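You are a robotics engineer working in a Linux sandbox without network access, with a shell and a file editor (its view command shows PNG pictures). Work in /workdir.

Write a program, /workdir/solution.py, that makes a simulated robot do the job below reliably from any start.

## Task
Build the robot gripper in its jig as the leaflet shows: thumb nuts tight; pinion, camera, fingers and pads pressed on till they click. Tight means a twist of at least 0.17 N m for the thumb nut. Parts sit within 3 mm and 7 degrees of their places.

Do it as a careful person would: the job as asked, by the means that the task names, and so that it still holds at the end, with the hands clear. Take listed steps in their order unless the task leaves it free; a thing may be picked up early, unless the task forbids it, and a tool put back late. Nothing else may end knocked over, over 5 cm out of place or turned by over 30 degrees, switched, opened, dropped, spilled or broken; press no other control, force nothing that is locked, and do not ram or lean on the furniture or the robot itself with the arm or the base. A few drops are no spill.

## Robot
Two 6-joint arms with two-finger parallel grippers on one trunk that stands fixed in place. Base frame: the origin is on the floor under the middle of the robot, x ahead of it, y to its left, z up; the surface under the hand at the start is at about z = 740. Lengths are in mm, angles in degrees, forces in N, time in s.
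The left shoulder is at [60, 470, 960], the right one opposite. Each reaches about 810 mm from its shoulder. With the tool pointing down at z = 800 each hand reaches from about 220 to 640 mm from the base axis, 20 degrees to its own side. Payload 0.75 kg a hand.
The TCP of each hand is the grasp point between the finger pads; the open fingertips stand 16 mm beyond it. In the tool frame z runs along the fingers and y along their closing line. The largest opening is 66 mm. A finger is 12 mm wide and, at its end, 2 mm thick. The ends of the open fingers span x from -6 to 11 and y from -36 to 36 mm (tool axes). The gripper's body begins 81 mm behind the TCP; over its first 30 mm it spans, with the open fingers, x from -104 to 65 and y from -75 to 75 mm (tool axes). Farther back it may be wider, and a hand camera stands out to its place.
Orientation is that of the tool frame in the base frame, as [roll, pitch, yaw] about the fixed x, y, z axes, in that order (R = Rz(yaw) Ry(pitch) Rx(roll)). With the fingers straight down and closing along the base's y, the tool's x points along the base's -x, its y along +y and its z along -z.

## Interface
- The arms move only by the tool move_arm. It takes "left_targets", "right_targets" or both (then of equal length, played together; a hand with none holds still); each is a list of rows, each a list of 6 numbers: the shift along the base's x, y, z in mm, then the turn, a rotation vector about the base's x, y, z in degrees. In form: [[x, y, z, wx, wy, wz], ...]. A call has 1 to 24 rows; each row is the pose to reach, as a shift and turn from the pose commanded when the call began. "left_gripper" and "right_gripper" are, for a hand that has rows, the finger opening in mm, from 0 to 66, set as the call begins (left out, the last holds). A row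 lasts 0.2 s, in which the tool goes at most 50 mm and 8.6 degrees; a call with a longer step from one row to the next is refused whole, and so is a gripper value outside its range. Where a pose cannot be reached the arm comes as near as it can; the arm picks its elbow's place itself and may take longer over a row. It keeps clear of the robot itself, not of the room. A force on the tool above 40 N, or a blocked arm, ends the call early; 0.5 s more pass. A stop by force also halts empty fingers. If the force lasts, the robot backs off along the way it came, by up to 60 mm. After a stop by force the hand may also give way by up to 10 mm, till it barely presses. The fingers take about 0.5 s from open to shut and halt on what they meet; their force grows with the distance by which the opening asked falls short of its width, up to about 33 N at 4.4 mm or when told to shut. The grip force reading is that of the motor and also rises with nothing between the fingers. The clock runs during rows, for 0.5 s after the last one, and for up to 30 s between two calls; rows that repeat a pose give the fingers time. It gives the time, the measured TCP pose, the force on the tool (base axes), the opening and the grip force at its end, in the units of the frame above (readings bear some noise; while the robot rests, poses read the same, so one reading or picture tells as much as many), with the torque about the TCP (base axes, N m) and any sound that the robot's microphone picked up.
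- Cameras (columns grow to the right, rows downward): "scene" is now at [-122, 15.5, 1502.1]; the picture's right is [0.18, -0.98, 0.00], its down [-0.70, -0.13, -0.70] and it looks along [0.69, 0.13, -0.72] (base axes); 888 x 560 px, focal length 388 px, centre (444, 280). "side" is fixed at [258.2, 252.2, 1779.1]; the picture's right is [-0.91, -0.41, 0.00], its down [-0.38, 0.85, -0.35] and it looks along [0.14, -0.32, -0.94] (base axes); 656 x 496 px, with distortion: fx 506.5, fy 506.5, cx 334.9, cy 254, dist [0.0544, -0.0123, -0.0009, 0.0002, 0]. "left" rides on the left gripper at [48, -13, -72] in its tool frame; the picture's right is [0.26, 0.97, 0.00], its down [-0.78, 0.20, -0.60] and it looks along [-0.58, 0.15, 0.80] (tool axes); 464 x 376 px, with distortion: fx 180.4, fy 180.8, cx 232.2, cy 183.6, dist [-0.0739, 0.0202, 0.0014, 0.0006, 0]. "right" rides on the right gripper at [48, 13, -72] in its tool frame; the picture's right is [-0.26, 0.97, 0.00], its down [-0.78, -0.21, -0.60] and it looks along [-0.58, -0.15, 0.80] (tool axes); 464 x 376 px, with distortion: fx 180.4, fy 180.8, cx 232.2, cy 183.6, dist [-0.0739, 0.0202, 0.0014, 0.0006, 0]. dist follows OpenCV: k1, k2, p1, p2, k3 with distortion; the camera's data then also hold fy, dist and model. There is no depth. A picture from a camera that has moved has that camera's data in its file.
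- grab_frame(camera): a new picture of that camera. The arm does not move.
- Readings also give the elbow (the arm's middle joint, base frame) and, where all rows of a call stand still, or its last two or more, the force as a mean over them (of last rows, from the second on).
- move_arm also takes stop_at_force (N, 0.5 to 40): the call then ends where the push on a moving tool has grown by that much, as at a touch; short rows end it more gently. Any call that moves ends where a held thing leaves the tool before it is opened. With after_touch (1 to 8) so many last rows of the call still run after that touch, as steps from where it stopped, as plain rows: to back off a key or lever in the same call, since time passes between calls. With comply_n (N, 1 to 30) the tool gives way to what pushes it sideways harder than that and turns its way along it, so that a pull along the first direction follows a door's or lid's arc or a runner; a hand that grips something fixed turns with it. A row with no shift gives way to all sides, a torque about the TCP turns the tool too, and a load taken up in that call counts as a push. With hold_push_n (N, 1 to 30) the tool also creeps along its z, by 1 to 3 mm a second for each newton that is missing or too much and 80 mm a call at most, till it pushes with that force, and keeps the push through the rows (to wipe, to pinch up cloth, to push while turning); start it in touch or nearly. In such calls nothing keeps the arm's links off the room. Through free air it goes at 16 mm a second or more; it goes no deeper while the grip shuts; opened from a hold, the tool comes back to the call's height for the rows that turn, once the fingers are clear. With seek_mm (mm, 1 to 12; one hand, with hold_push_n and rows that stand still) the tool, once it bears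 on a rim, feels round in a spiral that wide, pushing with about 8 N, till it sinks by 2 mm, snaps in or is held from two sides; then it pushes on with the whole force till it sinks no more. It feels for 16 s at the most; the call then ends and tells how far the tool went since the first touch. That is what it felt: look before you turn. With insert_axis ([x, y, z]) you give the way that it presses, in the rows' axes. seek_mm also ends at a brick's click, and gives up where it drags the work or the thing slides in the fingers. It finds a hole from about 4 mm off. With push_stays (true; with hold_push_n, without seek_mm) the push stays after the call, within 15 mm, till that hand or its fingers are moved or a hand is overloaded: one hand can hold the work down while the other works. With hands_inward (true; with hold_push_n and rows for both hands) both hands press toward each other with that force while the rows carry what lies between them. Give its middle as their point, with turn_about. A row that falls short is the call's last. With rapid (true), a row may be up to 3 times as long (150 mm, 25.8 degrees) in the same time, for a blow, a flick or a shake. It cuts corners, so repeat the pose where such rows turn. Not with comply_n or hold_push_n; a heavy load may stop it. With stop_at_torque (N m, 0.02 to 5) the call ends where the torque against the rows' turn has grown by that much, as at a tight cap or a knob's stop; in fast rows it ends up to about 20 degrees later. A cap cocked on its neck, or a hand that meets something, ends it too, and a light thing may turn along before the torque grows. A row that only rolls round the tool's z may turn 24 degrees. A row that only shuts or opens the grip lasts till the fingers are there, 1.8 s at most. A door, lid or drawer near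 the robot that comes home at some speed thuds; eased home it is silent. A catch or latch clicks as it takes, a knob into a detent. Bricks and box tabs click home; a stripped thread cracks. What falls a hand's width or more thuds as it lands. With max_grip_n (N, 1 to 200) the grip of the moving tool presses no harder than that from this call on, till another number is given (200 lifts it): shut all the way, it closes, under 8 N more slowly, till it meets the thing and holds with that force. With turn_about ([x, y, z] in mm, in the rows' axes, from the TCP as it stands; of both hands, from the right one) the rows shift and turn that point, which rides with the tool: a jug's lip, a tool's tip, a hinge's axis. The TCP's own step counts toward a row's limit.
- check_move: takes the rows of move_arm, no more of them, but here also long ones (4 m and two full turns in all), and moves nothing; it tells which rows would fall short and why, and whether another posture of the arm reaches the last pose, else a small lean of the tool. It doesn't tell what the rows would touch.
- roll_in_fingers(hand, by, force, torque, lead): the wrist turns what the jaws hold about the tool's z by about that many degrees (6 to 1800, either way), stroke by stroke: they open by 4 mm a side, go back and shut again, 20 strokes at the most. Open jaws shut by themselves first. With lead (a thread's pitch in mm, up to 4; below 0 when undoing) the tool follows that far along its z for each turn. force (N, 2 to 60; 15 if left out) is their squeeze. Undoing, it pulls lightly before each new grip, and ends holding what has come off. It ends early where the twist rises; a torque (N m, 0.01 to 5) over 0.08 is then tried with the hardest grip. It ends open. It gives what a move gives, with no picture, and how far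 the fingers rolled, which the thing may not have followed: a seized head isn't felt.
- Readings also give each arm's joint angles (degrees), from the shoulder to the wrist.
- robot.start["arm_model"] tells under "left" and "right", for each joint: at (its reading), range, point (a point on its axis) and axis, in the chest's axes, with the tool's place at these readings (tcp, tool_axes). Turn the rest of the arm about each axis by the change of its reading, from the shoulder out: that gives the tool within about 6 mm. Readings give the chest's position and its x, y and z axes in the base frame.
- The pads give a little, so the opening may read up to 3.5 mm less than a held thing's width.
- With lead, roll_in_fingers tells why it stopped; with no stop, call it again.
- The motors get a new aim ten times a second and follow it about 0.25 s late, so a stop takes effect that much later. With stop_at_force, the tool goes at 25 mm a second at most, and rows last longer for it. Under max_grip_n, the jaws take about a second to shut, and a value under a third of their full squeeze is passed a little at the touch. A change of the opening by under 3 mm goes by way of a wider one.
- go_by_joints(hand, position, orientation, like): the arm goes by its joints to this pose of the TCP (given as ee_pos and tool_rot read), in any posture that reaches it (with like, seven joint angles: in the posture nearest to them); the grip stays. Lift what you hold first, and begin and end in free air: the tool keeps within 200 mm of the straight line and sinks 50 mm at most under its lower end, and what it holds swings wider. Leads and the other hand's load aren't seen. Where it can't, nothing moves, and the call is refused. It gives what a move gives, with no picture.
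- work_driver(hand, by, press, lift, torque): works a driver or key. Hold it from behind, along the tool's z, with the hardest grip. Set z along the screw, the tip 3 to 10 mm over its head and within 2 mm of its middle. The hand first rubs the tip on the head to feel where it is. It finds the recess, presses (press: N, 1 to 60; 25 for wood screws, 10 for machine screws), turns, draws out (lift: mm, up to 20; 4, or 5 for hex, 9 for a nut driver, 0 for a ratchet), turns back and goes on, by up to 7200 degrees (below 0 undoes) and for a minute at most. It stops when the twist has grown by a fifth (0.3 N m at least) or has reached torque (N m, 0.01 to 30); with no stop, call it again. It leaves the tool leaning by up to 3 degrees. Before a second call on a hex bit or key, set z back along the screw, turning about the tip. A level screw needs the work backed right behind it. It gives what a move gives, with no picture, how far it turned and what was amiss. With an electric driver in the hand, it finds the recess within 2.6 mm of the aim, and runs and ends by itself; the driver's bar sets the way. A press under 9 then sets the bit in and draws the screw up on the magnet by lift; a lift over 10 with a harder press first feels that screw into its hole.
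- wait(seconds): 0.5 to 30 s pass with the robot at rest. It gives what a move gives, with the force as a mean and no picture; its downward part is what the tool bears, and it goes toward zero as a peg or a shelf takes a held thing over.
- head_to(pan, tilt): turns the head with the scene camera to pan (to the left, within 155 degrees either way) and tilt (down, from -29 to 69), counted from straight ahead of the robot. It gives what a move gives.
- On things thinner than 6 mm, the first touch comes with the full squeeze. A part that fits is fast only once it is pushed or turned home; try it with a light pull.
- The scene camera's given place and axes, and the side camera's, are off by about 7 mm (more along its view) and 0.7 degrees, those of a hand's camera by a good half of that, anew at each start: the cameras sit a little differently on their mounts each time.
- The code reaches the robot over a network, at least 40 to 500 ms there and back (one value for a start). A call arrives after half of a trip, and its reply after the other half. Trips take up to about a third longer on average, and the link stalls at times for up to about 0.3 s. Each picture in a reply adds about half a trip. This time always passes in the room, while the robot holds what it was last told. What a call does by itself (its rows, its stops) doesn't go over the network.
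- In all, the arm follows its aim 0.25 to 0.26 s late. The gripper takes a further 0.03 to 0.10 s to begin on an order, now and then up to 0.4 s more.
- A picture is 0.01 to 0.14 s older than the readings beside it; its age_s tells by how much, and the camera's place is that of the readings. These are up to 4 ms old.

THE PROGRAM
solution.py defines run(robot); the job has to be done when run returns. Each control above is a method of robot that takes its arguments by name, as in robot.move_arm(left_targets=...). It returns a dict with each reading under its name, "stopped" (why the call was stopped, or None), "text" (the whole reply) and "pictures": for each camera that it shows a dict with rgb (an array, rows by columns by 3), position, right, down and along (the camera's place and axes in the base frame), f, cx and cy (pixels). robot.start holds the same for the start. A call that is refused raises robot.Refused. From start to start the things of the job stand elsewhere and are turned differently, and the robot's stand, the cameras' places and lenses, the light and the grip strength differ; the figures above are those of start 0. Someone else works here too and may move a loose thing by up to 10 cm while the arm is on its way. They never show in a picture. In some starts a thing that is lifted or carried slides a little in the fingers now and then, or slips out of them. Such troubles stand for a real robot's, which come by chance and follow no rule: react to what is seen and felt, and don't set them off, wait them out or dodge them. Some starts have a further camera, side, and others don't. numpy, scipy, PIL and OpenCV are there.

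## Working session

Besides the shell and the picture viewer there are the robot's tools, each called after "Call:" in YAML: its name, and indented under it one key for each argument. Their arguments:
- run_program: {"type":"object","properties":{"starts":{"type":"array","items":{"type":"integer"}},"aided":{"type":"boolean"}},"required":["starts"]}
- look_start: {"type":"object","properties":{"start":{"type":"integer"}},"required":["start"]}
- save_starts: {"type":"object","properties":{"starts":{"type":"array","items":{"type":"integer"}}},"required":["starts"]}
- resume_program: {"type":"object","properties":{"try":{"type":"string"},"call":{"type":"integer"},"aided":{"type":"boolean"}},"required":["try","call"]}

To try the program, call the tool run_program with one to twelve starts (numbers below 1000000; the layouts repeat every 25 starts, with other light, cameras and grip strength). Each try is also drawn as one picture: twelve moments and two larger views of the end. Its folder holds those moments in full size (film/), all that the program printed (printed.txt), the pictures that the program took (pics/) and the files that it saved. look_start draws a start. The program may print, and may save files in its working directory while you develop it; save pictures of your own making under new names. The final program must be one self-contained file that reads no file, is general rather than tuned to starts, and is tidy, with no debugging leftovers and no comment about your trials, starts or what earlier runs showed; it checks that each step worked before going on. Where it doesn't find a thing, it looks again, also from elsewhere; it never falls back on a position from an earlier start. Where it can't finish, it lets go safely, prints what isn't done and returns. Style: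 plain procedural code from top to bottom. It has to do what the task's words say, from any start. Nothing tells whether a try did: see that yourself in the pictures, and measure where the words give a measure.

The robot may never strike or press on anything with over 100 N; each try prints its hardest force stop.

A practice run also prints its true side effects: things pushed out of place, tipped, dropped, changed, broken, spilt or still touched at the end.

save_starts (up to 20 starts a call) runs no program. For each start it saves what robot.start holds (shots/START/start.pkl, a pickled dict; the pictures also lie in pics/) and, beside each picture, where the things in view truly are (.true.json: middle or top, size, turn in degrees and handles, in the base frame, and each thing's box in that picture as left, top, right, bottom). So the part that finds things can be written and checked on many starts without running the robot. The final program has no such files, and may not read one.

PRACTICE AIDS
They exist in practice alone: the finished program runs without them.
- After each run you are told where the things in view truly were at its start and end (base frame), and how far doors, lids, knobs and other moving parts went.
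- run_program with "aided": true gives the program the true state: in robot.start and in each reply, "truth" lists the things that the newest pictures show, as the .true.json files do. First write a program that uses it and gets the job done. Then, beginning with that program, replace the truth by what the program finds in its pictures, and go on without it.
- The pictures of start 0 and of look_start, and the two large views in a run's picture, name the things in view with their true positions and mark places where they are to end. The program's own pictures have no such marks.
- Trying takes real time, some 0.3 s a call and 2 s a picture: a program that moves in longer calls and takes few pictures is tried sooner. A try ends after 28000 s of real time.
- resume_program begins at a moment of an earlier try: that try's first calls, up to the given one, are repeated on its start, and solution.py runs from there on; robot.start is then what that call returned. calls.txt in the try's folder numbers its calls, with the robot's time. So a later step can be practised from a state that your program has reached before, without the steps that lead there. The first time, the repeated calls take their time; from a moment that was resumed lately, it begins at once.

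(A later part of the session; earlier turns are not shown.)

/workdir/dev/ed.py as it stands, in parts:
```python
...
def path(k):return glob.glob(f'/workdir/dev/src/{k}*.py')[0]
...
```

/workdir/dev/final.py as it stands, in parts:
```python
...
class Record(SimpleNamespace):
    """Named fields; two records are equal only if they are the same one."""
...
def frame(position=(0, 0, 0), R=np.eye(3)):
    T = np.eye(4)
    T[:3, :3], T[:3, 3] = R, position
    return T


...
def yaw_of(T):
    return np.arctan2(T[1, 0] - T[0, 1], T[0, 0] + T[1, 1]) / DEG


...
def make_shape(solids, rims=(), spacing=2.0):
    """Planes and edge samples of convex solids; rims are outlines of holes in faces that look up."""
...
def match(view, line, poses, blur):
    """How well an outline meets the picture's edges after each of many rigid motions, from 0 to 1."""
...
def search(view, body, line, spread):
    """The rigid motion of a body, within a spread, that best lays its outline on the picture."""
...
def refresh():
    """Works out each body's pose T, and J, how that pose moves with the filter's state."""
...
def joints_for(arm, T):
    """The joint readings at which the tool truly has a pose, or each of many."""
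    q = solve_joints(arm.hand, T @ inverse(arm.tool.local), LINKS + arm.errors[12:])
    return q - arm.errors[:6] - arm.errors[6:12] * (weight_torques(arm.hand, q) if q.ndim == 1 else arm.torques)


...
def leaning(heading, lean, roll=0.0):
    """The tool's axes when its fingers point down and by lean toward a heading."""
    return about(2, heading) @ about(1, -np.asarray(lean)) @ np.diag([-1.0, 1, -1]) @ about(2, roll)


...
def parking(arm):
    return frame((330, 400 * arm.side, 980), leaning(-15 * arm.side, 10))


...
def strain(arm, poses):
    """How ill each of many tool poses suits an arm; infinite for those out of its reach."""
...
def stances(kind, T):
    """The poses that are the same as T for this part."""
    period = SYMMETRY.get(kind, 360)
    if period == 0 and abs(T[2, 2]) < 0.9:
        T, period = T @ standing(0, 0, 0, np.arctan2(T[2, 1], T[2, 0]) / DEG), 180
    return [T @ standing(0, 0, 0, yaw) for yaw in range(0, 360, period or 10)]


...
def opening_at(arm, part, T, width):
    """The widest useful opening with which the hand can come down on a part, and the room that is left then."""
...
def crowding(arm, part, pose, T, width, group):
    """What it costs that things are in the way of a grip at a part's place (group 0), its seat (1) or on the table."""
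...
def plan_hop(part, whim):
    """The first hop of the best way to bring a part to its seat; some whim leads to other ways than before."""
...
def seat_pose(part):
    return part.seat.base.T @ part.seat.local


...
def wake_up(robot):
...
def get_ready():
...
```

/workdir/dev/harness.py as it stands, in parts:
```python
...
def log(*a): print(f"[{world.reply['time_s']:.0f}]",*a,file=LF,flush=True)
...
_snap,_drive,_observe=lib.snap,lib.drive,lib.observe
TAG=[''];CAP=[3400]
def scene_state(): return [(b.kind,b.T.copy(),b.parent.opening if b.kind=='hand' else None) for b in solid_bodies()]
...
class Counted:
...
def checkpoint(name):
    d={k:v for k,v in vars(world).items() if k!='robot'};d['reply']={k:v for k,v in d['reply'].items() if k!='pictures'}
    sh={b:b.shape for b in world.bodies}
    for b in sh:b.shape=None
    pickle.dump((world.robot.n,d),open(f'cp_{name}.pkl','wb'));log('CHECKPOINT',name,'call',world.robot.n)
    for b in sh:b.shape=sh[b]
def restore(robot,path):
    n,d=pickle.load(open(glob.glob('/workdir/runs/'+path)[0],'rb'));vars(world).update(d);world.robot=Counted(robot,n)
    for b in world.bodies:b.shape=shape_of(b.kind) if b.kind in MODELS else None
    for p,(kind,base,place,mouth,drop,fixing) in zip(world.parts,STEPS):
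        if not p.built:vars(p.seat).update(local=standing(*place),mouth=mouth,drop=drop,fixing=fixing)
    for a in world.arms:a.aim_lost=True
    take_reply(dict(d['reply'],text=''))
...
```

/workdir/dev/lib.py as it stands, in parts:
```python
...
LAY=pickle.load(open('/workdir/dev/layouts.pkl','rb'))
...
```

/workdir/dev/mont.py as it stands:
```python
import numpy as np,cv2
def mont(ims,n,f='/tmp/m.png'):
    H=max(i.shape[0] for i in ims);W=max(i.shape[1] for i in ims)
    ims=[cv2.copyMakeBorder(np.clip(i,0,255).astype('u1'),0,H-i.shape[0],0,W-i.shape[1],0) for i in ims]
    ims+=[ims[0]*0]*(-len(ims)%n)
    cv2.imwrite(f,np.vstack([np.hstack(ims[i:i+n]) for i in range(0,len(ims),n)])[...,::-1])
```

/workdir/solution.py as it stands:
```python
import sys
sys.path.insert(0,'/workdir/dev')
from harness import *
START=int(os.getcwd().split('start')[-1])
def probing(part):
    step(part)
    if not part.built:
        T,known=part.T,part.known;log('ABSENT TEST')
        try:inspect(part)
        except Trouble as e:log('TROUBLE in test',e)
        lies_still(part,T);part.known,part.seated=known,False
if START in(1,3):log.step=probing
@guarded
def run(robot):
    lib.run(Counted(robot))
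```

View /tmp/m.png

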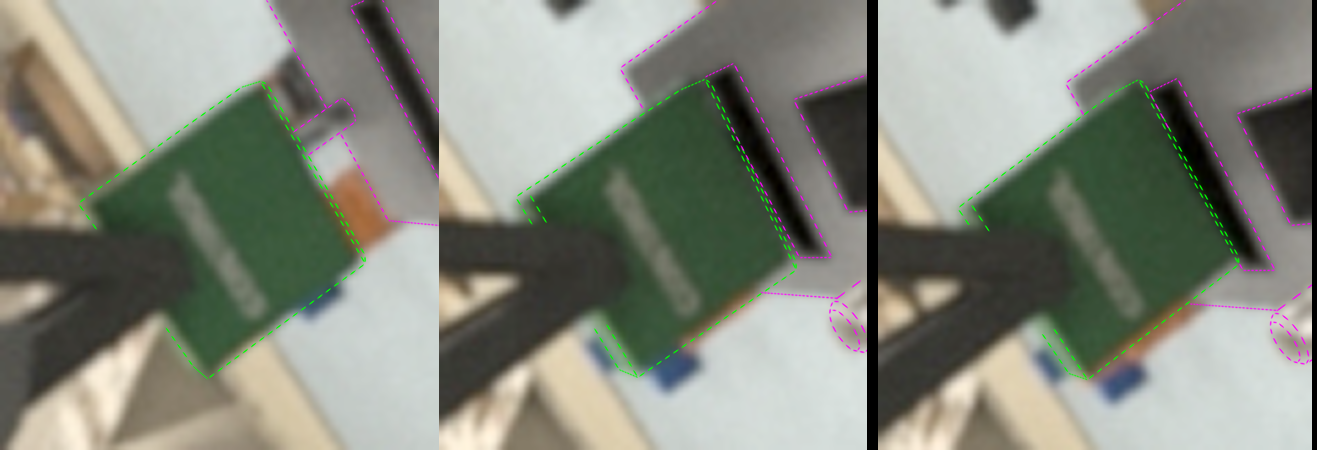

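```bash
cd /workdir; dev/lg 029_start21 1230 1460 | grep -v "lowered\|in hand\|left at" | cut -c1-150; dev/lg 029_start10 1040 1075 | cut -c1-150;  dev/lg 029_start6 1120 1148 obs| cut -c1-150 | tail -8; grep "PART orange pad\|PART palm" runs/029_start21/log.txt | cut -c1-120 | head -4
```

```text
[1259] hop left 58 lean 40 True [-30. 33. 121. 82. 35. 39.] [ -29. 59. 47. -44. 58. -107.]
[1306] over 3 [-1.6 0.94 2.62 0.11 0.42 0.17] 18.4
[1313] over 3 [-2.3 0.14 2.39 -0.05 0.17 -0.04] 18.4
[1320] over 3 [-2.7 0.13 2.74 0.08 0.27 -0.22] 18.4
[1326] over 2 [-2.0 0.5 2.9 0.41 0.57 -0.14] 18.4
[1335] over 4 [ 0.0 0.04 3.64 -0.28 -0.07 0.34] 18.4
[1343] over 4 [ 0.2 0.91 4.11 -0.17 0.2 0.6 ] 18.4
[1350] over 3 [ 0.3 0.35 3.49 -0.54 -0.21 0.05] 18.4
[1352] land [ 1.8 -0.32 2.91 -1.55 -0.35 0.38]
[1359] over 2 [-2.2 -1.15 -0.19 0.86 -0.04 -0.15] 18.4
[1367] over 4 [ 0.7 0.46 3.91 -0.81 -0.08 0.34] 18.4
[1377] over 5 [ 0.8 0.01 3.65 0.04 -0.15 -0.08] 18.4
[1384] over 3 [-0.7 -0.29 2.34 0.22 0.04 -0.12] 18.4
[1386] land [-1.2 -0.46 -4.01 0.08 0.44 -0.3 ]
[1388] before 0.5 [ 0.6 -1.5 9.58 -0.67 0. -0.34] 0.0 [-0.1, 3.1, 9.0]
[1389] before 2 [ 0.8 -1.88 9.5 -1.25 0.28 -0.35] 0.0 [-10.9, 7.8, 12.2]
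[1392] held 9.4 0.3 9.8 [ 0.7 -1.37 8.89 0.17 1.25 -0.06]
[1401] over 3 [-1.0 0.58 3.13 -0.11 -0.39 0.04] 18.4
[1403] land [-0.6 -0.84 -4.04 -0.23 -0.57 -0.12]
[1405] before 0.5 [ 0.2 -1.57 9.23 -0.95 -0.68 -0.16] 0.0 [-1.6, 2.9, 9.0]
[1406] before 2 [ 0.5 -2.04 9.17 -1.5 -0.54 -0.17] 0.0 [-15.8, 10.5, 12.2]
[1409] held 9.0 0.2 9.2 [ 0.1 -1.34 9.07 0.01 -0.29 -0.33]
[1417] over 3 [-1.8 -0.84 1.08 0.16 0.38 0.17] 18.4
[1419] land [-1.6 -0.6 -4.94 0.18 0.52 0.03]
[1421] before 0.5 [-0.2 -1.83 6.03 -0.47 0.13 -0.19] 0.0 [-18.3, 12.4, 7.9]
[1422] before 2 [-0.2 -1.64 5.34 -0.82 0.61 -0.2 ] 0.0 [-19.5, 12.8, 8.6]
[1425] held 4.9 0.2 9.7 [ 0.3 -0.69 4.67 -3.21 0.61 -0.31]
[1433] over 2 [-2.3 2.46 2.05 0.25 0.43 0.28] 18.4
[1440] over 3 [-1.2 0.55 2.81 -0.04 -0.49 -0.22] 18.4
[1442] land [-2.4 -0.69 -7.63 0.1 0.05 -0.4 ]
[1443] before 0.5 [-0.8 -0.9 1.11 -0.05 -0.16 -0.21] 0.0 [-2.3, 2.4, 2.4]
[1444] held 1.1 -0.1 0.8 [ 0.4 -0.37 0.34 -0.18 -0.31 -0.2 ]
[1450] SEATED cover 0.7 [0.28 0.2 0.1 0.12 0.05 0.01] free 0.76 [ 0.31 0.11 0.11 0.63 -0.01 -0.06] 0.0 [(556, 35, 817, 90)]
[1450] CHECKPOINT 12 call 870
[1040] SLID roller 1.0 0.77 0.99
[1040] in hand [ 0.3 0.22 1.92 8.78 1.75 -0.2 ] 10.6
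[1071] over 3 [-1.0 0.07 -0.27 0.08 -0.21 -0.15] 10.5
[1073] land [ 0.9 1.73 -1.76 0.02 -1.09 -0.14]
[1073] TROUBLE the roller did not find its place
[1132] hop right 12 lean 36 True [ 36. 59. 59. -30. 30. -133.] [ 52. 57. 51. -21. 37. -146.]
[1144] obs 203 r roller 0.0 [-0. 0. 0. -0. -0. -0.]
[1144] obs 203 r roller 0.0 [-0. 0. 0. -0. -0. -0.]
[1144] obs 203 r roller 0.0 [-0. 0. 0. -0. -0. -0.]
[1147] obs 204 r roller 0.0 [-0. 0. 0. -0. 0. -0.]
[1147] obs 204 r roller 0.2 [-0. 0. 0. -0. 0. -0.]
[1147] obs 204 r roller 0.2 [-0. 0. 0. -0. 0. -0.]
[1147] TROUBLE the roller is not where it was
[1472] PART palm camera 0.8 [651.82 -65.91 739.8 ] -1 0 [(650.0, -67.0, 749.0, -102.0)]
[1492] PART palm camera 0.81 [650.6 -65.5 739.8] 1 0 [(650.0, -67.0, 749.0, -102.0)]
[3278] PART orange pad 0.87 [ 681.08 -152.17  739.8 ] 77 0 []
[3299] PART orange pad 0.85 [ 680.88 -151.93  739.8 ] 78 0 []
```

```bash
cd /workdir; cat dev/t_plan.py; python - <<'E'
import sys;sys.path.insert(0,'/workdir/dev')
from lib import *
print({k:len(v) for k,v in LAY.items()})
for n in LAY:
    if 'jig' in n or 'hous' in n:print(n,[(k,t['centre'][:2]) for k,t in LAY[n]])
for n in LAY:
    L=[(k,*map(int,t['centre'][:2])) for k,t in LAY[n] if t['centre'][0]>615 and abs(t['centre'][1])<200]
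    if L:print(n,L[:25])
E
```

```text
import sys,time;sys.path.insert(0,'/workdir/dev')
from lib import *
def setup(s):
    wake_up(Record(start=pickle.load(open(f'/workdir/shots/{s%25}/start.pkl','rb'))))
    J,P=pickle.load(open(f'/workdir/dev/world{s}.pkl','rb'));suppose(world.jig,None,J,np.zeros(6));world.leaflet.T=frame(J[:3,3])
    for p,(k,T,kn) in zip(world.parts,P):lies_still(p,T);p.known=kn
    for a in world.arms:a.q=joints_for(a,parking(a))
    refresh()
def desc(arm,T):
    z=T[:3,2];return f"h{np.arctan2(z[1],z[0])/DEG:.0f} l{np.arccos(-z[2])/DEG:.0f} q{joints_for(arm,T)[1:].round().astype(int).tolist()}"
if __name__=='__main__':
  for s in map(int,sys.argv[1:]):
    setup(s);print('start',s,world.jig.T[:3,3])
    for p in world.parts:
        for k in range(4*p.known):
            t=time.time()
            try:h=plan_hop(p,0)
            except Trouble as e:print(e);break
            print(p.kind,h.arm.hand[0],'w',h.width,desc(h.arm,h.start@h.hold),'->','SEAT' if h.last else h.goal[:2,3],desc(h.arm,h.goal@h.hold),f'{time.time()-t:.0f}s')
            if h.last:break
            p.local=h.goal;refresh()
        p.local=seat_pose(p);p.known=p.built=True;refresh()

        if p.kind=='thumb nut':
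            a,P=widest_stroke(p);print('   strokes',a.hand,len(P),desc(a,frame(p.T[:3,3])@P[0]),desc(a,frame(p.T[:3,3])@P[-1]))
{'servo motor': 25, 'motor controller': 25, 'battery pack': 25, 'guide deck': 25, 'slotted cover': 25, 'orange rack bar': 25, 'steel roller': 50, 'cover spacer': 50, 'blue rack bar': 25, 'brass pinion': 25, 'thumb nut': 50, 'palm camera': 25, 'orange finger': 25}
slotted cover [(1, 653, 160)]
steel roller [(6, 641, -128), (21, 635, -170)]
thumb nut [(0, 687, -183), (1, 683, -184), (2, 667, -127), (4, 658, -177), (8, 657, -188), (9, 662, -187), (11, 663, -116), (11, 664, -184), (16, 653, -71)]
palm camera [(3, 668, -85), (5, 658, -142), (6, 658, -63), (7, 622, -154), (8, 659, -131), (10, 664, -77), (13, 660, -119), (14, 668, -125), (15, 649, -119), (16, 651, -149), (17, 634, -126), (18, 652, -165), (20, 647, -38), (21, 650, -67), (22, 664, -123), (23, 659, -159), (24, 644, -97)]
orange finger [(15, 620, -169)]
```

```bash
cd /workdir; cat > dev/exp_survey.py <<'E'
import sys
sys.path.insert(0,'/workdir/dev')
from harness import *
@guarded
def run(robot):
    wake_up(Counted(robot));get_ready();checkpoint(0)
    print([(p.kind,round(p.score,2)) for p in world.parts if p.known and p.score<0.62],'unknown',[p.kind for p in world.parts if not p.known])
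E
cat > dev/exp_build.py <<'E'
import sys
sys.path.insert(0,'/workdir/dev')
from harness import *
@guarded
def run(robot):
    lib.run(Counted(robot))
E
sed -i 's/CAP=\[3400\]/CAP=[4200]/' dev/harness.py; cp -r dev/src dev/src_029; cp dev/exp_survey.py solution.py; ls runs/02[89]_*/cp_0.pkl | tr '\n' ' '
python - <<'E'
import re,glob
for d in sorted(glob.glob('/workdir/runs/029*')):
    k=None;o=[]
    for l in open(d+'/log.txt'):
        if m:=re.match(r'\[(\d+)\] PART ([a-z ]+) ',l):k=m[2].split()[-1];last=('land',)
        if m:=re.search(r'before (\S+) \[(.*?)\]',l):last=(m[1],m[2].split()[2])
        if 'snap' in l or 'click' in l:o.append(f"{k}:{'/'.join(last)}")
    print(*o)
E
```

```text
runs/028_start0/cp_0.pkl runs/028_start13/cp_0.pkl runs/028_start18/cp_0.pkl runs/028_start2/cp_0.pkl runs/028_start4/cp_0.pkl runs/028_start5/cp_0.pkl runs/028_start7/cp_0.pkl runs/028_start9/cp_0.pkl runs/029_start1/cp_0.pkl runs/029_start10/cp_0.pkl runs/029_start11/cp_0.pkl runs/029_start12/cp_0.pkl runs/029_start14/cp_0.pkl runs/029_start2/cp_0.pkl runs/029_start21/cp_0.pkl runs/029_start3/cp_0.pkl runs/029_start6/cp_0.pkl runs/029_start8/cp_0.pkl 
pinion:land
pinion:0.5/1.57 camera:0.5/1.04 nut:0.5/5.57 nut:0.5/5.57 nut:0.5/5.57 nut:0.5/5.57
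pinion:0.5/0.67 camera:0.5/1.5 finger:0.5/1.35 finger:2/1.27 finger:4/0.21 pad:0.5/1.05 pad:0.5/0.23

pinion:0.5/0.38
pinion:0.5/1.26 camera:0.5/1.71 finger:land finger:2/1.34 pad:land pad:land pad:land pad:land pad:land
pinion:0.5/0.86 camera:2/0.6 finger:2/0.97 finger:2/2.07 pad:land pad:2/0.13
pinion:0.5/0.94
pinion:0.5/1.63
```

Call:
run_program:
  starts: [15,16,17,19,20,22,23,24]
  aided: true

```text
start 15: the program ran to its end; ended at 124 s after 74 calls; force stops 0; side effects: none; picture: runs/030_start15/film.png
truly, at the start (base frame, mm): servo motor middle [340.0, 93.0, 767.0], turned -122.0 degrees; motor controller middle [404.0, 207.0, 760.0], turned -72.0 degrees; battery pack middle [337.0, 263.0, 760.0], turned -115.0 degrees; guide deck middle [537.0, 335.0, 751.0], turned -96.0 degrees; slotted cover middle [636.0, 258.0, 748.0], turned -89.0 degrees; orange rack bar middle [371.0, -132.0, 757.0], turned -58.0 degrees; steel roller middle [486.0, -164.0, 745.0], turned -101.0 degrees; cover spacer middle [615.0, -261.0, 746.0], turned -119.0 degrees; blue rack bar middle [405.0, -261.0, 757.0], turned -122.0 degrees; steel roller middle [572.0, -240.0, 745.0], turned -63.0 degrees; cover spacer middle [619.0, -210.0, 746.0], turned -124.0 degrees; brass pinion middle [370.0, 455.0, 745.0], turned -114.0 degrees; thumb nut middle [456.0, -59.0, 751.0], turned -82.0 degrees; thumb nut middle [572.0, -172.0, 751.0], turned -77.0 degrees; palm camera middle [649.0, -119.0, 749.0], turned -92.0 degrees; orange finger middle [620.0, -169.0, 770.0], turned -80.0 degrees
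truly, at the end (base frame, mm): servo motor middle [340.0, 93.0, 767.0], turned -122.0 degrees; motor controller middle [404.0, 207.0, 760.0], turned -72.0 degrees; battery pack middle [337.0, 263.0, 760.0], turned -115.0 degrees; guide deck middle [537.0, 335.0, 751.0], turned -96.0 degrees; slotted cover middle [636.0, 258.0, 748.0], turned -89.0 degrees; orange rack bar middle [371.0, -132.0, 757.0], turned -58.0 degrees; steel roller middle [486.0, -164.0, 745.0], turned -101.0 degrees; cover spacer middle [615.0, -261.0, 746.0], turned -119.0 degrees; blue rack bar middle [405.0, -261.0, 757.0], turned -122.0 degrees; steel roller middle [572.0, -240.0, 745.0], turned -63.0 degrees; cover spacer middle [619.0, -210.0, 746.0], turned -124.0 degrees; brass pinion middle [370.0, 455.0, 745.0], turned -114.0 degrees; thumb nut middle [456.0, -59.0, 751.0], turned -82.0 degrees; thumb nut middle [572.0, -172.0, 751.0], turned -77.0 degrees; palm camera middle [649.0, -119.0, 749.0], turned -92.0 degrees; orange finger middle [620.0, -169.0, 770.0], turned -80.0 degrees
[] unknown []

start 16: the program ran to its end; ended at 125 s after 74 calls; force stops 0; side effects: none; picture: runs/030_start16/film.png
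truly, at the start (base frame, mm): servo motor middle [399.0, 164.0, 767.0], turned -82.0 degrees; motor controller middle [454.0, 343.0, 760.0], turned -59.0 degrees; battery pack middle [384.0, 385.0, 760.0], turned -77.0 degrees; guide deck middle [536.0, 351.0, 751.0], turned -88.0 degrees; slotted cover middle [628.0, 284.0, 748.0], turned -93.0 degrees; orange rack bar middle [362.0, -37.0, 757.0], turned -115.0 degrees; steel roller middle [417.0, -22.0, 745.0], turned -115.0 degrees; cover spacer middle [388.0, -170.0, 746.0], turned -88.0 degrees; blue rack bar middle [434.0, -247.0, 757.0], turned -110.0 degrees; steel roller middle [523.0, -118.0, 745.0], turned -83.0 degrees; cover spacer middle [511.0, -225.0, 746.0], turned -109.0 degrees; brass pinion middle [478.0, 457.0, 745.0], turned -94.0 degrees; thumb nut middle [567.0, -145.0, 751.0], turned -65.0 degrees; thumb nut middle [653.0, -71.0, 751.0], turned -75.0 degrees; palm camera middle [651.0, -149.0, 749.0], turned -80.0 degrees; orange finger middle [601.0, -282.0, 770.0], turned -117.0 degrees
truly, at the end (base frame, mm): servo motor middle [399.0, 164.0, 767.0], turned -82.0 degrees; motor controller middle [454.0, 343.0, 760.0], turned -59.0 degrees; battery pack middle [384.0, 385.0, 760.0], turned -77.0 degrees; guide deck middle [536.0, 351.0, 751.0], turned -88.0 degrees; slotted cover middle [628.0, 284.0, 748.0], turned -93.0 degrees; orange rack bar middle [362.0, -37.0, 757.0], turned -115.0 degrees; steel roller middle [417.0, -22.0, 745.0], turned -115.0 degrees; cover spacer middle [388.0, -170.0, 746.0], turned -88.0 degrees; blue rack bar middle [434.0, -247.0, 757.0], turned -110.0 degrees; steel roller middle [523.0, -118.0, 745.0], turned -83.0 degrees; cover spacer middle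 [511.0, -225.0, 746.0], turned -109.0 degrees; brass pinion middle [478.0, 457.0, 745.0], turned -94.0 degrees; thumb nut middle [567.0, -145.0, 751.0], turned -65.0 degrees; thumb nut middle [653.0, -71.0, 751.0], turned -75.0 degrees; palm camera middle [651.0, -149.0, 749.0], turned -80.0 degrees; orange finger middle [601.0, -282.0, 770.0], turned -117.0 degrees
[] unknown []

start 17: the program ran to its end; ended at 110 s after 74 calls; force stops 0; side effects: none; picture: runs/030_start17/film.png
truly, at the start (base frame, mm): servo motor middle [434.0, 206.0, 767.0], turned -80.0 degrees; motor controller middle [394.0, 267.0, 760.0], turned -75.0 degrees; battery pack middle [349.0, 379.0, 760.0], turned -55.0 degrees; guide deck middle [512.0, 309.0, 751.0], turned -92.0 degrees; slotted cover middle [629.0, 332.0, 748.0], turned -91.0 degrees; orange rack bar middle [361.0, -73.0, 757.0], turned -53.0 degrees; steel roller middle [601.0, -162.0, 745.0], turned -91.0 degrees; cover spacer middle [569.0, -252.0, 746.0], turned -95.0 degrees; blue rack bar middle [388.0, -270.0, 757.0], turned -96.0 degrees; steel roller middle [471.0, -185.0, 745.0], turned -75.0 degrees; cover spacer middle [502.0, -236.0, 746.0], turned -82.0 degrees; brass pinion middle [447.0, 335.0, 745.0], turned -129.0 degrees; thumb nut middle [576.0, -117.0, 751.0], turned -94.0 degrees; thumb nut middle [553.0, -208.0, 751.0], turned -107.0 degrees; palm camera middle [634.0, -126.0, 749.0], turned -85.0 degrees; orange finger middle [561.0, -288.0, 770.0], turned -91.0 degrees
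truly, at the end (base frame, mm): servo motor middle [434.0, 206.0, 767.0], turned -80.0 degrees; motor controller middle [394.0, 267.0, 760.0], turned -75.0 degrees; battery pack middle [349.0, 379.0, 760.0], turned -55.0 degrees; guide deck middle [512.0, 309.0, 751.0], turned -92.0 degrees; slotted cover middle [629.0, 332.0, 748.0], turned -91.0 degrees; orange rack bar middle [361.0, -73.0, 757.0], turned -53.0 degrees; steel roller middle [601.0, -162.0, 745.0], turned -91.0 degrees; cover spacer middle [569.0, -252.0, 746.0], turned -95.0 degrees; blue rack bar middle [388.0, -270.0, 757.0], turned -96.0 degrees; steel roller middle [471.0, -185.0, 745.0], turned -75.0 degrees; cover spacer middle [502.0, -236.0, 746.0], turned -82.0 degrees; brass pinion middle [447.0, 335.0, 745.0], turned -129.0 degrees; thumb nut middle [576.0, -117.0, 751.0], turned -94.0 degrees; thumb nut middle [553.0, -208.0, 751.0], turned -107.0 degrees; palm camera middle [634.0, -126.0, 749.0], turned -85.0 degrees; orange finger middle [561.0, -288.0, 770.0], turned -91.0 degrees
[] unknown ['blue pad']

start 19: the program ran to its end; ended at 109 s after 74 calls; force stops 0; side effects: none; picture: runs/030_start19/film.png
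truly, at the start (base frame, mm): servo motor middle [376.0, 205.0, 767.0], turned -108.0 degrees; motor controller middle [358.0, 294.0, 760.0], turned -118.0 degrees; battery pack middle [342.0, 373.0, 760.0], turned -127.0 degrees; guide deck middle [524.0, 287.0, 751.0], turned -91.0 degrees; slotted cover middle [624.0, 333.0, 748.0], turned -87.0 degrees; orange rack bar middle [366.0, -147.0, 757.0], turned -66.0 degrees; steel roller middle [460.0, -87.0, 745.0], turned -74.0 degrees; cover spacer middle [511.0, -155.0, 746.0], turned -96.0 degrees; blue rack bar middle [389.0, -281.0, 757.0], turned -96.0 degrees; steel roller middle [416.0, -174.0, 745.0], turned -56.0 degrees; cover spacer middle [479.0, -284.0, 746.0], turned -67.0 degrees; brass pinion middle [565.0, 505.0, 745.0], turned -87.0 degrees; thumb nut middle [599.0, -154.0, 751.0], turned -90.0 degrees; thumb nut middle [596.0, -205.0, 751.0], turned -84.0 degrees; palm camera middle [555.0, -129.0, 749.0], turned -109.0 degrees; orange finger middle [616.0, -246.0, 770.0], turned -84.0 degrees
truly, at the end (base frame, mm): servo motor middle [376.0, 205.0, 767.0], turned -108.0 degrees; motor controller middle [358.0, 294.0, 760.0], turned -118.0 degrees; battery pack middle [342.0, 373.0, 760.0], turned -127.0 degrees; guide deck middle [524.0, 287.0, 751.0], turned -91.0 degrees; slotted cover middle [624.0, 333.0, 748.0], turned -87.0 degrees; orange rack bar middle [366.0, -147.0, 757.0], turned -66.0 degrees; steel roller middle [460.0, -87.0, 745.0], turned -74.0 degrees; cover spacer middle [511.0, -155.0, 746.0], turned -96.0 degrees; blue rack bar middle [389.0, -281.0, 757.0], turned -96.0 degrees; steel roller middle [416.0, -174.0, 745.0], turned -56.0 degrees; cover spacer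 middle [479.0, -284.0, 746.0], turned -67.0 degrees; brass pinion middle [565.0, 505.0, 745.0], turned -87.0 degrees; thumb nut middle [599.0, -154.0, 751.0], turned -90.0 degrees; thumb nut middle [596.0, -205.0, 751.0], turned -84.0 degrees; palm camera middle [555.0, -129.0, 749.0], turned -109.0 degrees; orange finger middle [616.0, -246.0, 770.0], turned -84.0 degrees
[] unknown []

start 20: the program ran to its end; ended at 117 s after 74 calls; force stops 0; side effects: none; picture: runs/030_start20/film.png
truly, at the start (base frame, mm): servo motor middle [427.0, 183.0, 767.0], turned -104.0 degrees; motor controller middle [334.0, 190.0, 760.0], turned -62.0 degrees; battery pack middle [321.0, 252.0, 760.0], turned -84.0 degrees; guide deck middle [521.0, 300.0, 751.0], turned -99.0 degrees; slotted cover middle [627.0, 255.0, 748.0], turned -92.0 degrees; orange rack bar middle [459.0, -169.0, 757.0], turned -57.0 degrees; steel roller middle [397.0, -93.0, 745.0], turned -58.0 degrees; cover spacer middle [422.0, -275.0, 746.0], turned -59.0 degrees; blue rack bar middle [308.0, -175.0, 757.0], turned -112.0 degrees; steel roller middle [514.0, -182.0, 745.0], turned -88.0 degrees; cover spacer middle [635.0, -269.0, 746.0], turned -92.0 degrees; brass pinion middle [518.0, 441.0, 745.0], turned -124.0 degrees; thumb nut middle [467.0, -92.0, 751.0], turned -64.0 degrees; thumb nut middle [573.0, -211.0, 751.0], turned -111.0 degrees; palm camera middle [647.0, -38.0, 749.0], turned -76.0 degrees; orange finger middle [609.0, -145.0, 770.0], turned -57.0 degrees
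truly, at the end (base frame, mm): servo motor middle [427.0, 183.0, 767.0], turned -104.0 degrees; motor controller middle [334.0, 190.0, 760.0], turned -62.0 degrees; battery pack middle [321.0, 252.0, 760.0], turned -84.0 degrees; guide deck middle [521.0, 300.0, 751.0], turned -99.0 degrees; slotted cover middle [627.0, 255.0, 748.0], turned -92.0 degrees; orange rack bar middle [459.0, -169.0, 757.0], turned -57.0 degrees; steel roller middle [397.0, -93.0, 745.0], turned -58.0 degrees; cover spacer middle [422.0, -275.0, 746.0], turned -59.0 degrees; blue rack bar middle [308.0, -175.0, 757.0], turned -112.0 degrees; steel roller middle [514.0, -182.0, 745.0], turned -88.0 degrees; cover spacer middle [635.0, -269.0, 746.0], turned -92.0 degrees; brass pinion middle [518.0, 441.0, 745.0], turned -124.0 degrees; thumb nut middle [467.0, -92.0, 751.0], turned -64.0 degrees; thumb nut middle [573.0, -211.0, 751.0], turned -111.0 degrees; palm camera middle [647.0, -38.0, 749.0], turned -76.0 degrees; orange finger middle [609.0, -145.0, 770.0], turned -57.0 degrees
[] unknown []

start 22: the program ran to its end; ended at 135 s after 74 calls; force stops 0; side effects: none; picture: runs/030_start22/film.png
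truly, at the start (base frame, mm): servo motor middle [458.0, 176.0, 767.0], turned -75.0 degrees; motor controller middle [521.0, 203.0, 760.0], turned -91.0 degrees; battery pack middle [416.0, 351.0, 760.0], turned -96.0 degrees; guide deck middle [542.0, 323.0, 751.0], turned -109.0 degrees; slotted cover middle [659.0, 352.0, 748.0], turned -99.0 degrees; orange rack bar middle [421.0, -73.0, 757.0], turned -125.0 degrees; steel roller middle [552.0, -125.0, 745.0], turned -109.0 degrees; cover spacer middle [501.0, -208.0, 746.0], turned -101.0 degrees; blue rack bar middle [410.0, -238.0, 757.0], turned -107.0 degrees; steel roller middle [463.0, -166.0, 745.0], turned -74.0 degrees; cover spacer middle [503.0, -255.0, 746.0], turned -114.0 degrees; brass pinion middle [419.0, 487.0, 745.0], turned -95.0 degrees; thumb nut middle [602.0, -144.0, 751.0], turned -86.0 degrees; thumb nut middle [588.0, -216.0, 751.0], turned -89.0 degrees; palm camera middle [664.0, -123.0, 749.0], turned -80.0 degrees; orange finger middle [620.0, -271.0, 770.0], turned -88.0 degrees
truly, at the end (base frame, mm): servo motor middle [458.0, 176.0, 767.0], turned -75.0 degrees; motor controller middle [521.0, 203.0, 760.0], turned -91.0 degrees; battery pack middle [416.0, 351.0, 760.0], turned -96.0 degrees; guide deck middle [542.0, 323.0, 751.0], turned -109.0 degrees; slotted cover middle [659.0, 352.0, 748.0], turned -99.0 degrees; orange rack bar middle [421.0, -73.0, 757.0], turned -125.0 degrees; steel roller middle [552.0, -125.0, 745.0], turned -109.0 degrees; cover spacer middle [501.0, -208.0, 746.0], turned -101.0 degrees; blue rack bar middle [410.0, -238.0, 757.0], turned -107.0 degrees; steel roller middle [463.0, -166.0, 745.0], turned -74.0 degrees; cover spacer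 middle [503.0, -255.0, 746.0], turned -114.0 degrees; brass pinion middle [419.0, 487.0, 745.0], turned -95.0 degrees; thumb nut middle [602.0, -144.0, 751.0], turned -86.0 degrees; thumb nut middle [588.0, -216.0, 751.0], turned -89.0 degrees; palm camera middle [664.0, -123.0, 749.0], turned -80.0 degrees; orange finger middle [620.0, -271.0, 770.0], turned -88.0 degrees
[] unknown []

start 23: the program ran to its end; ended at 112 s after 74 calls; force stops 0; side effects: none; picture: runs/030_start23/film.png
truly, at the start (base frame, mm): servo motor middle [389.0, 113.0, 767.0], turned -94.0 degrees; motor controller middle [335.0, 206.0, 760.0], turned -105.0 degrees; battery pack middle [440.0, 386.0, 760.0], turned -116.0 degrees; guide deck middle [555.0, 333.0, 751.0], turned -78.0 degrees; slotted cover middle [697.0, 338.0, 748.0], turned -99.0 degrees; orange rack bar middle [346.0, -70.0, 757.0], turned -120.0 degrees; steel roller middle [458.0, -46.0, 745.0], turned -62.0 degrees; cover spacer middle [505.0, -181.0, 746.0], turned -107.0 degrees; blue rack bar middle [340.0, -262.0, 757.0], turned -86.0 degrees; steel roller middle [442.0, -195.0, 745.0], turned -105.0 degrees; cover spacer middle [486.0, -295.0, 746.0], turned -69.0 degrees; brass pinion middle [361.0, 463.0, 745.0], turned -109.0 degrees; thumb nut middle [468.0, -98.0, 751.0], turned -68.0 degrees; thumb nut middle [577.0, -130.0, 751.0], turned -76.0 degrees; palm camera middle [659.0, -159.0, 749.0], turned -79.0 degrees; orange finger middle [600.0, -173.0, 770.0], turned -85.0 degrees
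truly, at the end (base frame, mm): servo motor middle [389.0, 113.0, 767.0], turned -94.0 degrees; motor controller middle [335.0, 206.0, 760.0], turned -105.0 degrees; battery pack middle [440.0, 386.0, 760.0], turned -116.0 degrees; guide deck middle [555.0, 333.0, 751.0], turned -78.0 degrees; slotted cover middle [697.0, 338.0, 748.0], turned -99.0 degrees; orange rack bar middle [346.0, -70.0, 757.0], turned -120.0 degrees; steel roller middle [458.0, -46.0, 745.0], turned -62.0 degrees; cover spacer middle [505.0, -181.0, 746.0], turned -107.0 degrees; blue rack bar middle [340.0, -262.0, 757.0], turned -86.0 degrees; steel roller middle [442.0, -195.0, 745.0], turned -105.0 degrees; cover spacer middle [486.0, -295.0, 746.0], turned -69.0 degrees; brass pinion middle [361.0, 463.0, 745.0], turned -109.0 degrees; thumb nut middle [468.0, -98.0, 751.0], turned -68.0 degrees; thumb nut middle [577.0, -130.0, 751.0], turned -76.0 degrees; palm camera middle [659.0, -159.0, 749.0], turned -79.0 degrees; orange finger middle [600.0, -173.0, 770.0], turned -85.0 degrees
[] unknown []

start 24: the program ran to its end; ended at 107 s after 74 calls; force stops 0; side effects: none; picture: runs/030_start24/film.png
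truly, at the start (base frame, mm): servo motor middle [428.0, 174.0, 767.0], turned -72.0 degrees; motor controller middle [435.0, 262.0, 760.0], turned -91.0 degrees; battery pack middle [395.0, 406.0, 760.0], turned -121.0 degrees; guide deck middle [540.0, 307.0, 751.0], turned -83.0 degrees; slotted cover middle [647.0, 344.0, 748.0], turned -84.0 degrees; orange rack bar middle [416.0, -142.0, 757.0], turned -117.0 degrees; steel roller middle [494.0, -146.0, 745.0], turned -112.0 degrees; cover spacer middle [485.0, -258.0, 746.0], turned -127.0 degrees; blue rack bar middle [320.0, -250.0, 757.0], turned -117.0 degrees; steel roller middle [594.0, -216.0, 745.0], turned -59.0 degrees; cover spacer middle [502.0, -193.0, 746.0], turned -114.0 degrees; brass pinion middle [494.0, 426.0, 745.0], turned -77.0 degrees; thumb nut middle [551.0, -148.0, 751.0], turned -103.0 degrees; thumb nut middle [605.0, -153.0, 751.0], turned -98.0 degrees; palm camera middle [644.0, -97.0, 749.0], turned -117.0 degrees; orange finger middle [592.0, -263.0, 770.0], turned -121.0 degrees
truly, at the end (base frame, mm): servo motor middle [428.0, 174.0, 767.0], turned -72.0 degrees; motor controller middle [435.0, 262.0, 760.0], turned -91.0 degrees; battery pack middle [395.0, 406.0, 760.0], turned -121.0 degrees; guide deck middle [540.0, 307.0, 751.0], turned -83.0 degrees; slotted cover middle [647.0, 344.0, 748.0], turned -84.0 degrees; orange rack bar middle [416.0, -142.0, 757.0], turned -117.0 degrees; steel roller middle [494.0, -146.0, 745.0], turned -112.0 degrees; cover spacer middle [485.0, -258.0, 746.0], turned -127.0 degrees; blue rack bar middle [320.0, -250.0, 757.0], turned -117.0 degrees; steel roller middle [594.0, -216.0, 745.0], turned -59.0 degrees; cover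 spacer middle [502.0, -193.0, 746.0], turned -114.0 degrees; brass pinion middle [494.0, 426.0, 745.0], turned -77.0 degrees; thumb nut middle [551.0, -148.0, 751.0], turned -103.0 degrees; thumb nut middle [605.0, -153.0, 751.0], turned -98.0 degrees; palm camera middle [644.0, -97.0, 749.0], turned -117.0 degrees; orange finger middle [592.0, -263.0, 770.0], turned -121.0 degrees
[] unknown []
```

```bash
cd /workdir; grep -h "snap\|click" runs/029_start11/log.txt | cut -c1-120; cat > dev/t_all.py <<'E'
"""plans every part on every layout; prints hops and the cost of the route"""
import sys,os,time;sys.path.insert(0,'/workdir/dev');os.chdir('/tmp')
from harness import *
import harness
lib.log=lambda *a:None
def world_of(s):
    restore(Record(start=None,Refused=None),sorted(glob.glob(f'/workdir/runs/0*_start{s}/cp_0.pkl'))[-1].split('runs/')[1])
    if not hasattr(world,'trunk'):world.trunk=Record(shape=make_shape([box("robot",-200,182,-560,560,740,837)],spacing=100),T=np.eye(4),halo=0.0)
    for a in world.arms:a.q=joints_for(a,parking(a))
    refresh()
def desc(arm,T):
    z=T[:3,2];return f"h{np.arctan2(z[1],z[0])/DEG:.0f}l{np.arccos(-z[2])/DEG:.0f}"
if __name__=='__main__':
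  kinds=sys.argv[1].split(',');LIM=float(os.environ.get('LIM',5))
  for s in map(int,sys.argv[2:] or range(25)):
    world_of(s);out=[]
    for p in world.parts:
        if any(k in p.kind for k in kinds):
          o=[];worst=0;at=p.T[:2,3].round().astype(int).tolist()
          for k in range(5*p.known):
            try:h=plan_hop(p,0)
            except Trouble as e:o.append('FAIL');worst=99;break
            A,B=h.start@h.hold,h.goal@h.hold
            c=[float(strain(h.arm,A)),crowding(h.arm,p,h.start,A,h.width,0),float(strain(h.arm,B)),crowding(h.arm,p,h.goal,B,h.width,1 if h.last else 2)];worst=max(worst,*c)
            o.append(f"{h.arm.hand[0]}{h.width:.0f} {desc(h.arm,A)}({c[0]:.0f},{c[1]:.0f})>{desc(h.arm,B)}({c[2]:.0f},{c[3]:.0f})")
            if h.last:break
            p.parent=world.table;p.local=h.goal;refresh()
          if worst>LIM:out.append(f"{p.kind}{at} "+' '.join(o))
        p.parent=world.table;p.local=seat_pose(p);p.known=p.built=True;refresh()
    print(s,round(world.jig.T[1,3]),' | '.join(out),flush=True)
E
(time python dev/t_all.py camera,pad,finger,nut,roller,spacer $(seq 0 12)) > /tmp/a.txt 2>&1 & python dev/t_all.py camera,pad,finger,nut,roller,spacer $(seq 13 24) > /tmp/b.txt 2>&1; wait; cat /tmp/a.txt /tmp/b.txt
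```

```text
[644] SOUND heard: snap
[1232] SOUND heard: snap
    views, base = [snap(arm) for arm in eyes][::-1], part.seat.base
  File "/workdir/dev/harness.py", line 14, in snap
    v=_snap(arm)
  File "/workdir/dev/src/f_look.py", line 4, in snap
0 -60 
1 -60 
2 -66 
3 35 palm camera[661, -87] r24 h39l44(4,5)>h30l44(1,0) | orange pad[597, -103] FAIL
4 -64 
5 45 blue finger[731, -252] FAIL | orange pad[671, -67] FAIL
6 39 palm camera[650, -59] FAIL
7 43 
8 -68 palm camera[657, -135] FAIL
9 -69 
10 42 palm camera[665, -69] FAIL
11 -67 thumb nut[658, -118] FAIL
12 33 

real	1m38.188s
user	1m36.928s
sys	0m0.104s
13 31 
14 39 
15 39 
16 34 
17 40 
18 34 
19 35 
20 36 palm camera[652, -38] FAIL
21 35 palm camera[650, -66] FAIL | orange pad[679, -152] FAIL
22 33 
23 35 
24 36 
```

```bash
cd /workdir; cat > /tmp/y.py <<'E'
import sys;sys.path.insert(0,'/workdir/dev')
from t_all import *
for s,idx in((6,12),(8,12),(10,12),(20,12),(21,12),(3,12),(3,18),(5,18),(21,18),(5,15),(11,14)):
    world_of(s)
    if idx==14:
        a,b=world.parts[13:15]
        if a.T[1,3]>b.T[1,3]:a.local,b.local=b.local,a.local
    for p in world.parts[:idx]:p.parent=world.table;p.local=seat_pose(p);p.known=p.built=True;refresh()
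    p=world.parts[idx];print(s,p.kind,p.T[:2,3].round(),round(yaw_of(p.T)))
    res=[]
    sites={'camera':[(0,z,0,w) for z,w in((4,24),(8,24),(14.3,14.5))],'nut':[(0,13,0,24),(0,16,0,24)],'pad':[(0,z,h,w) for z in(10,17) for h,w in((0,24),(90,16))],'finger':[(0,6,0,22),(0,6,90,22),(-1,22,0,21),(-4.7,46,0,16),(-4.7,46,90,8)]}[p.kind.split()[-1]]
    for x,z,h,w in sites:
      best=[]
      for arm in world.arms:
        for pose in stances(p.kind,p.T):
          for lean in range(0 if p.kind in SYMMETRY else -72,73,4):
            for roll in(0,180):
                R=leaning(h,lean,roll);T=pose@frame(np.array([x,0,z+4.9*abs(R[2,0])])-R@TIP,R)
                st=float(strain(arm,T))
                if st<np.inf:
                    room=opening_at(arm,p,T,w)[1];best.append((round(st+(8-room)**2/12,1),arm.hand[0],desc(arm,T),roll,round(st,1),round(room,1),joints_for(arm,T)[[1,2,4]].round().tolist()))
      print('   ',z,h,w,len(best),str(sorted(best)[:1]).replace('np.float64',''))
E
python /tmp/y.py
```

```text
6 palm camera [650. -59.] 0
    4 0 24 33 [((16.6), 'r', 'h40l44', 180, 5.0, (-3.8), [65.0, 51.0, 18.0])]
    8 0 24 42 [((12.0), 'r', 'h50l48', 0, 4.1, (-1.7), [66.0, 50.0, 21.0])]
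    14.3 0 14.5 50 [((4.6), 'r', 'h50l48', 0, 3.7, (4.7), [65.0, 51.0, 21.0])]
8 palm camera [ 657. -135.] -1
    4 0 24 128 [((12.1), 'r', 'h59l52', 0, 2.4, (-2.8), [62.0, 61.0, 30.0])]
    8 0 24 132 [((9.0), 'r', 'h59l36', 180, 2.3, (-1.0), [64.0, 48.0, 40.0])]
    14.3 0 14.5 148 [((3.2), 'r', 'h59l36', 180, 2.0, (4.2), [64.0, 48.0, 41.0])]
10 palm camera [665. -69.] 1
    4 0 24 13 [((33.4), 'r', 'h41l52', 0, 5.4, (-10.3), [66.0, 53.0, 15.0])]
    8 0 24 24 [((11.3), 'r', 'h41l48', 180, 4.3, (-1.1), [65.0, 51.0, 19.0])]
    14.3 0 14.5 37 [((4.1), 'r', 'h41l48', 0, 3.9, (6.5), [65.0, 49.0, 22.0])]
20 palm camera [652. -38.] 0
    4 0 24 0 []
    8 0 24 4 [((53.0), 'r', 'h40l52', 180, 7.1, (-15.5), [66.0, 53.0, 11.0])]
    14.3 0 14.5 13 [((51.5), 'r', 'h30l60', 0, 7.3, (-15.0), [65.0, 58.0, 8.0])]
21 palm camera [650. -66.] 0
    4 0 24 48 [((11.8), 'r', 'h40l48', 0, 4.3, (-1.5), [64.0, 55.0, 15.0])]
    8 0 24 55 [((10.2), 'r', 'h40l44', 0, 3.2, (-1.1), [65.0, 50.0, 22.0])]
    14.3 0 14.5 67 [(3.2, 'r', 'h50l44', 0, 3.2, 8.0, [65.0, 47.0, 29.0])]
3 palm camera [661. -87.] -1
    4 0 24 46 [((8.8), 'r', 'h29l44', 0, 3.7, (0.2), [64.0, 52.0, 18.0])]
    8 0 24 57 [((4.2), 'r', 'h49l44', 0, 3.5, (5.1), [66.0, 48.0, 26.0])]
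    14.3 0 14.5 64 [(3.0, 'r', 'h39l44', 0, 3.0, 8.0, [63.0, 52.0, 20.0])]
3 orange pad [ 597. -103.] 95
    10 0 24 0 []
    10 90 16 27 [((11.8), 'r', 'h5l60', 0, 2.2, (-2.7), [57.0, 78.0, 32.0])]
    17 0 24 0 []
    17 90 16 28 [((6.6), 'r', 'h5l60', 0, 2.2, (0.8), [56.0, 79.0, 32.0])]
5 orange pad [671. -67.] 124
    10 0 24 0 []
    10 90 16 2 [((9.5), 'r', 'h34l56', 0, 7.7, (3.4), [66.0, 54.0, 7.0])]
    17 0 24 0 []
    17 90 16 2 [((6.1), 'r', 'h34l52', 0, 5.3, (4.8), [66.0, 51.0, 15.0])]
21 orange pad [ 679. -152.] 79
    10 0 24 0 []
    10 90 16 0 []
    17 0 24 0 []
    17 90 16 0 []
5 blue finger [ 731. -252.] -50
    6 0 22 0 []
    6 90 22 11 [((10.3), 'r', 'h40l56', 0, 3.4, (-1.1), [64.0, 59.0, 28.0])]
    22 0 21 0 []
    46 0 16 0 []
    46 90 8 20 [(1.4, 'r', 'h40l44', 180, 1.4, 8.0, [60.0, 53.0, 35.0])]
11 thumb nut [ 658. -118.] 0
    13 0 24 120 [((10.7), 'r', 'h50l32', 180, 3.1, (-1.5), [66.0, 42.0, 43.0])]
    16 0 24 122 [((8.2), 'r', 'h50l32', 180, 3.0, (0.1), [65.0, 42.0, 43.0])]
```

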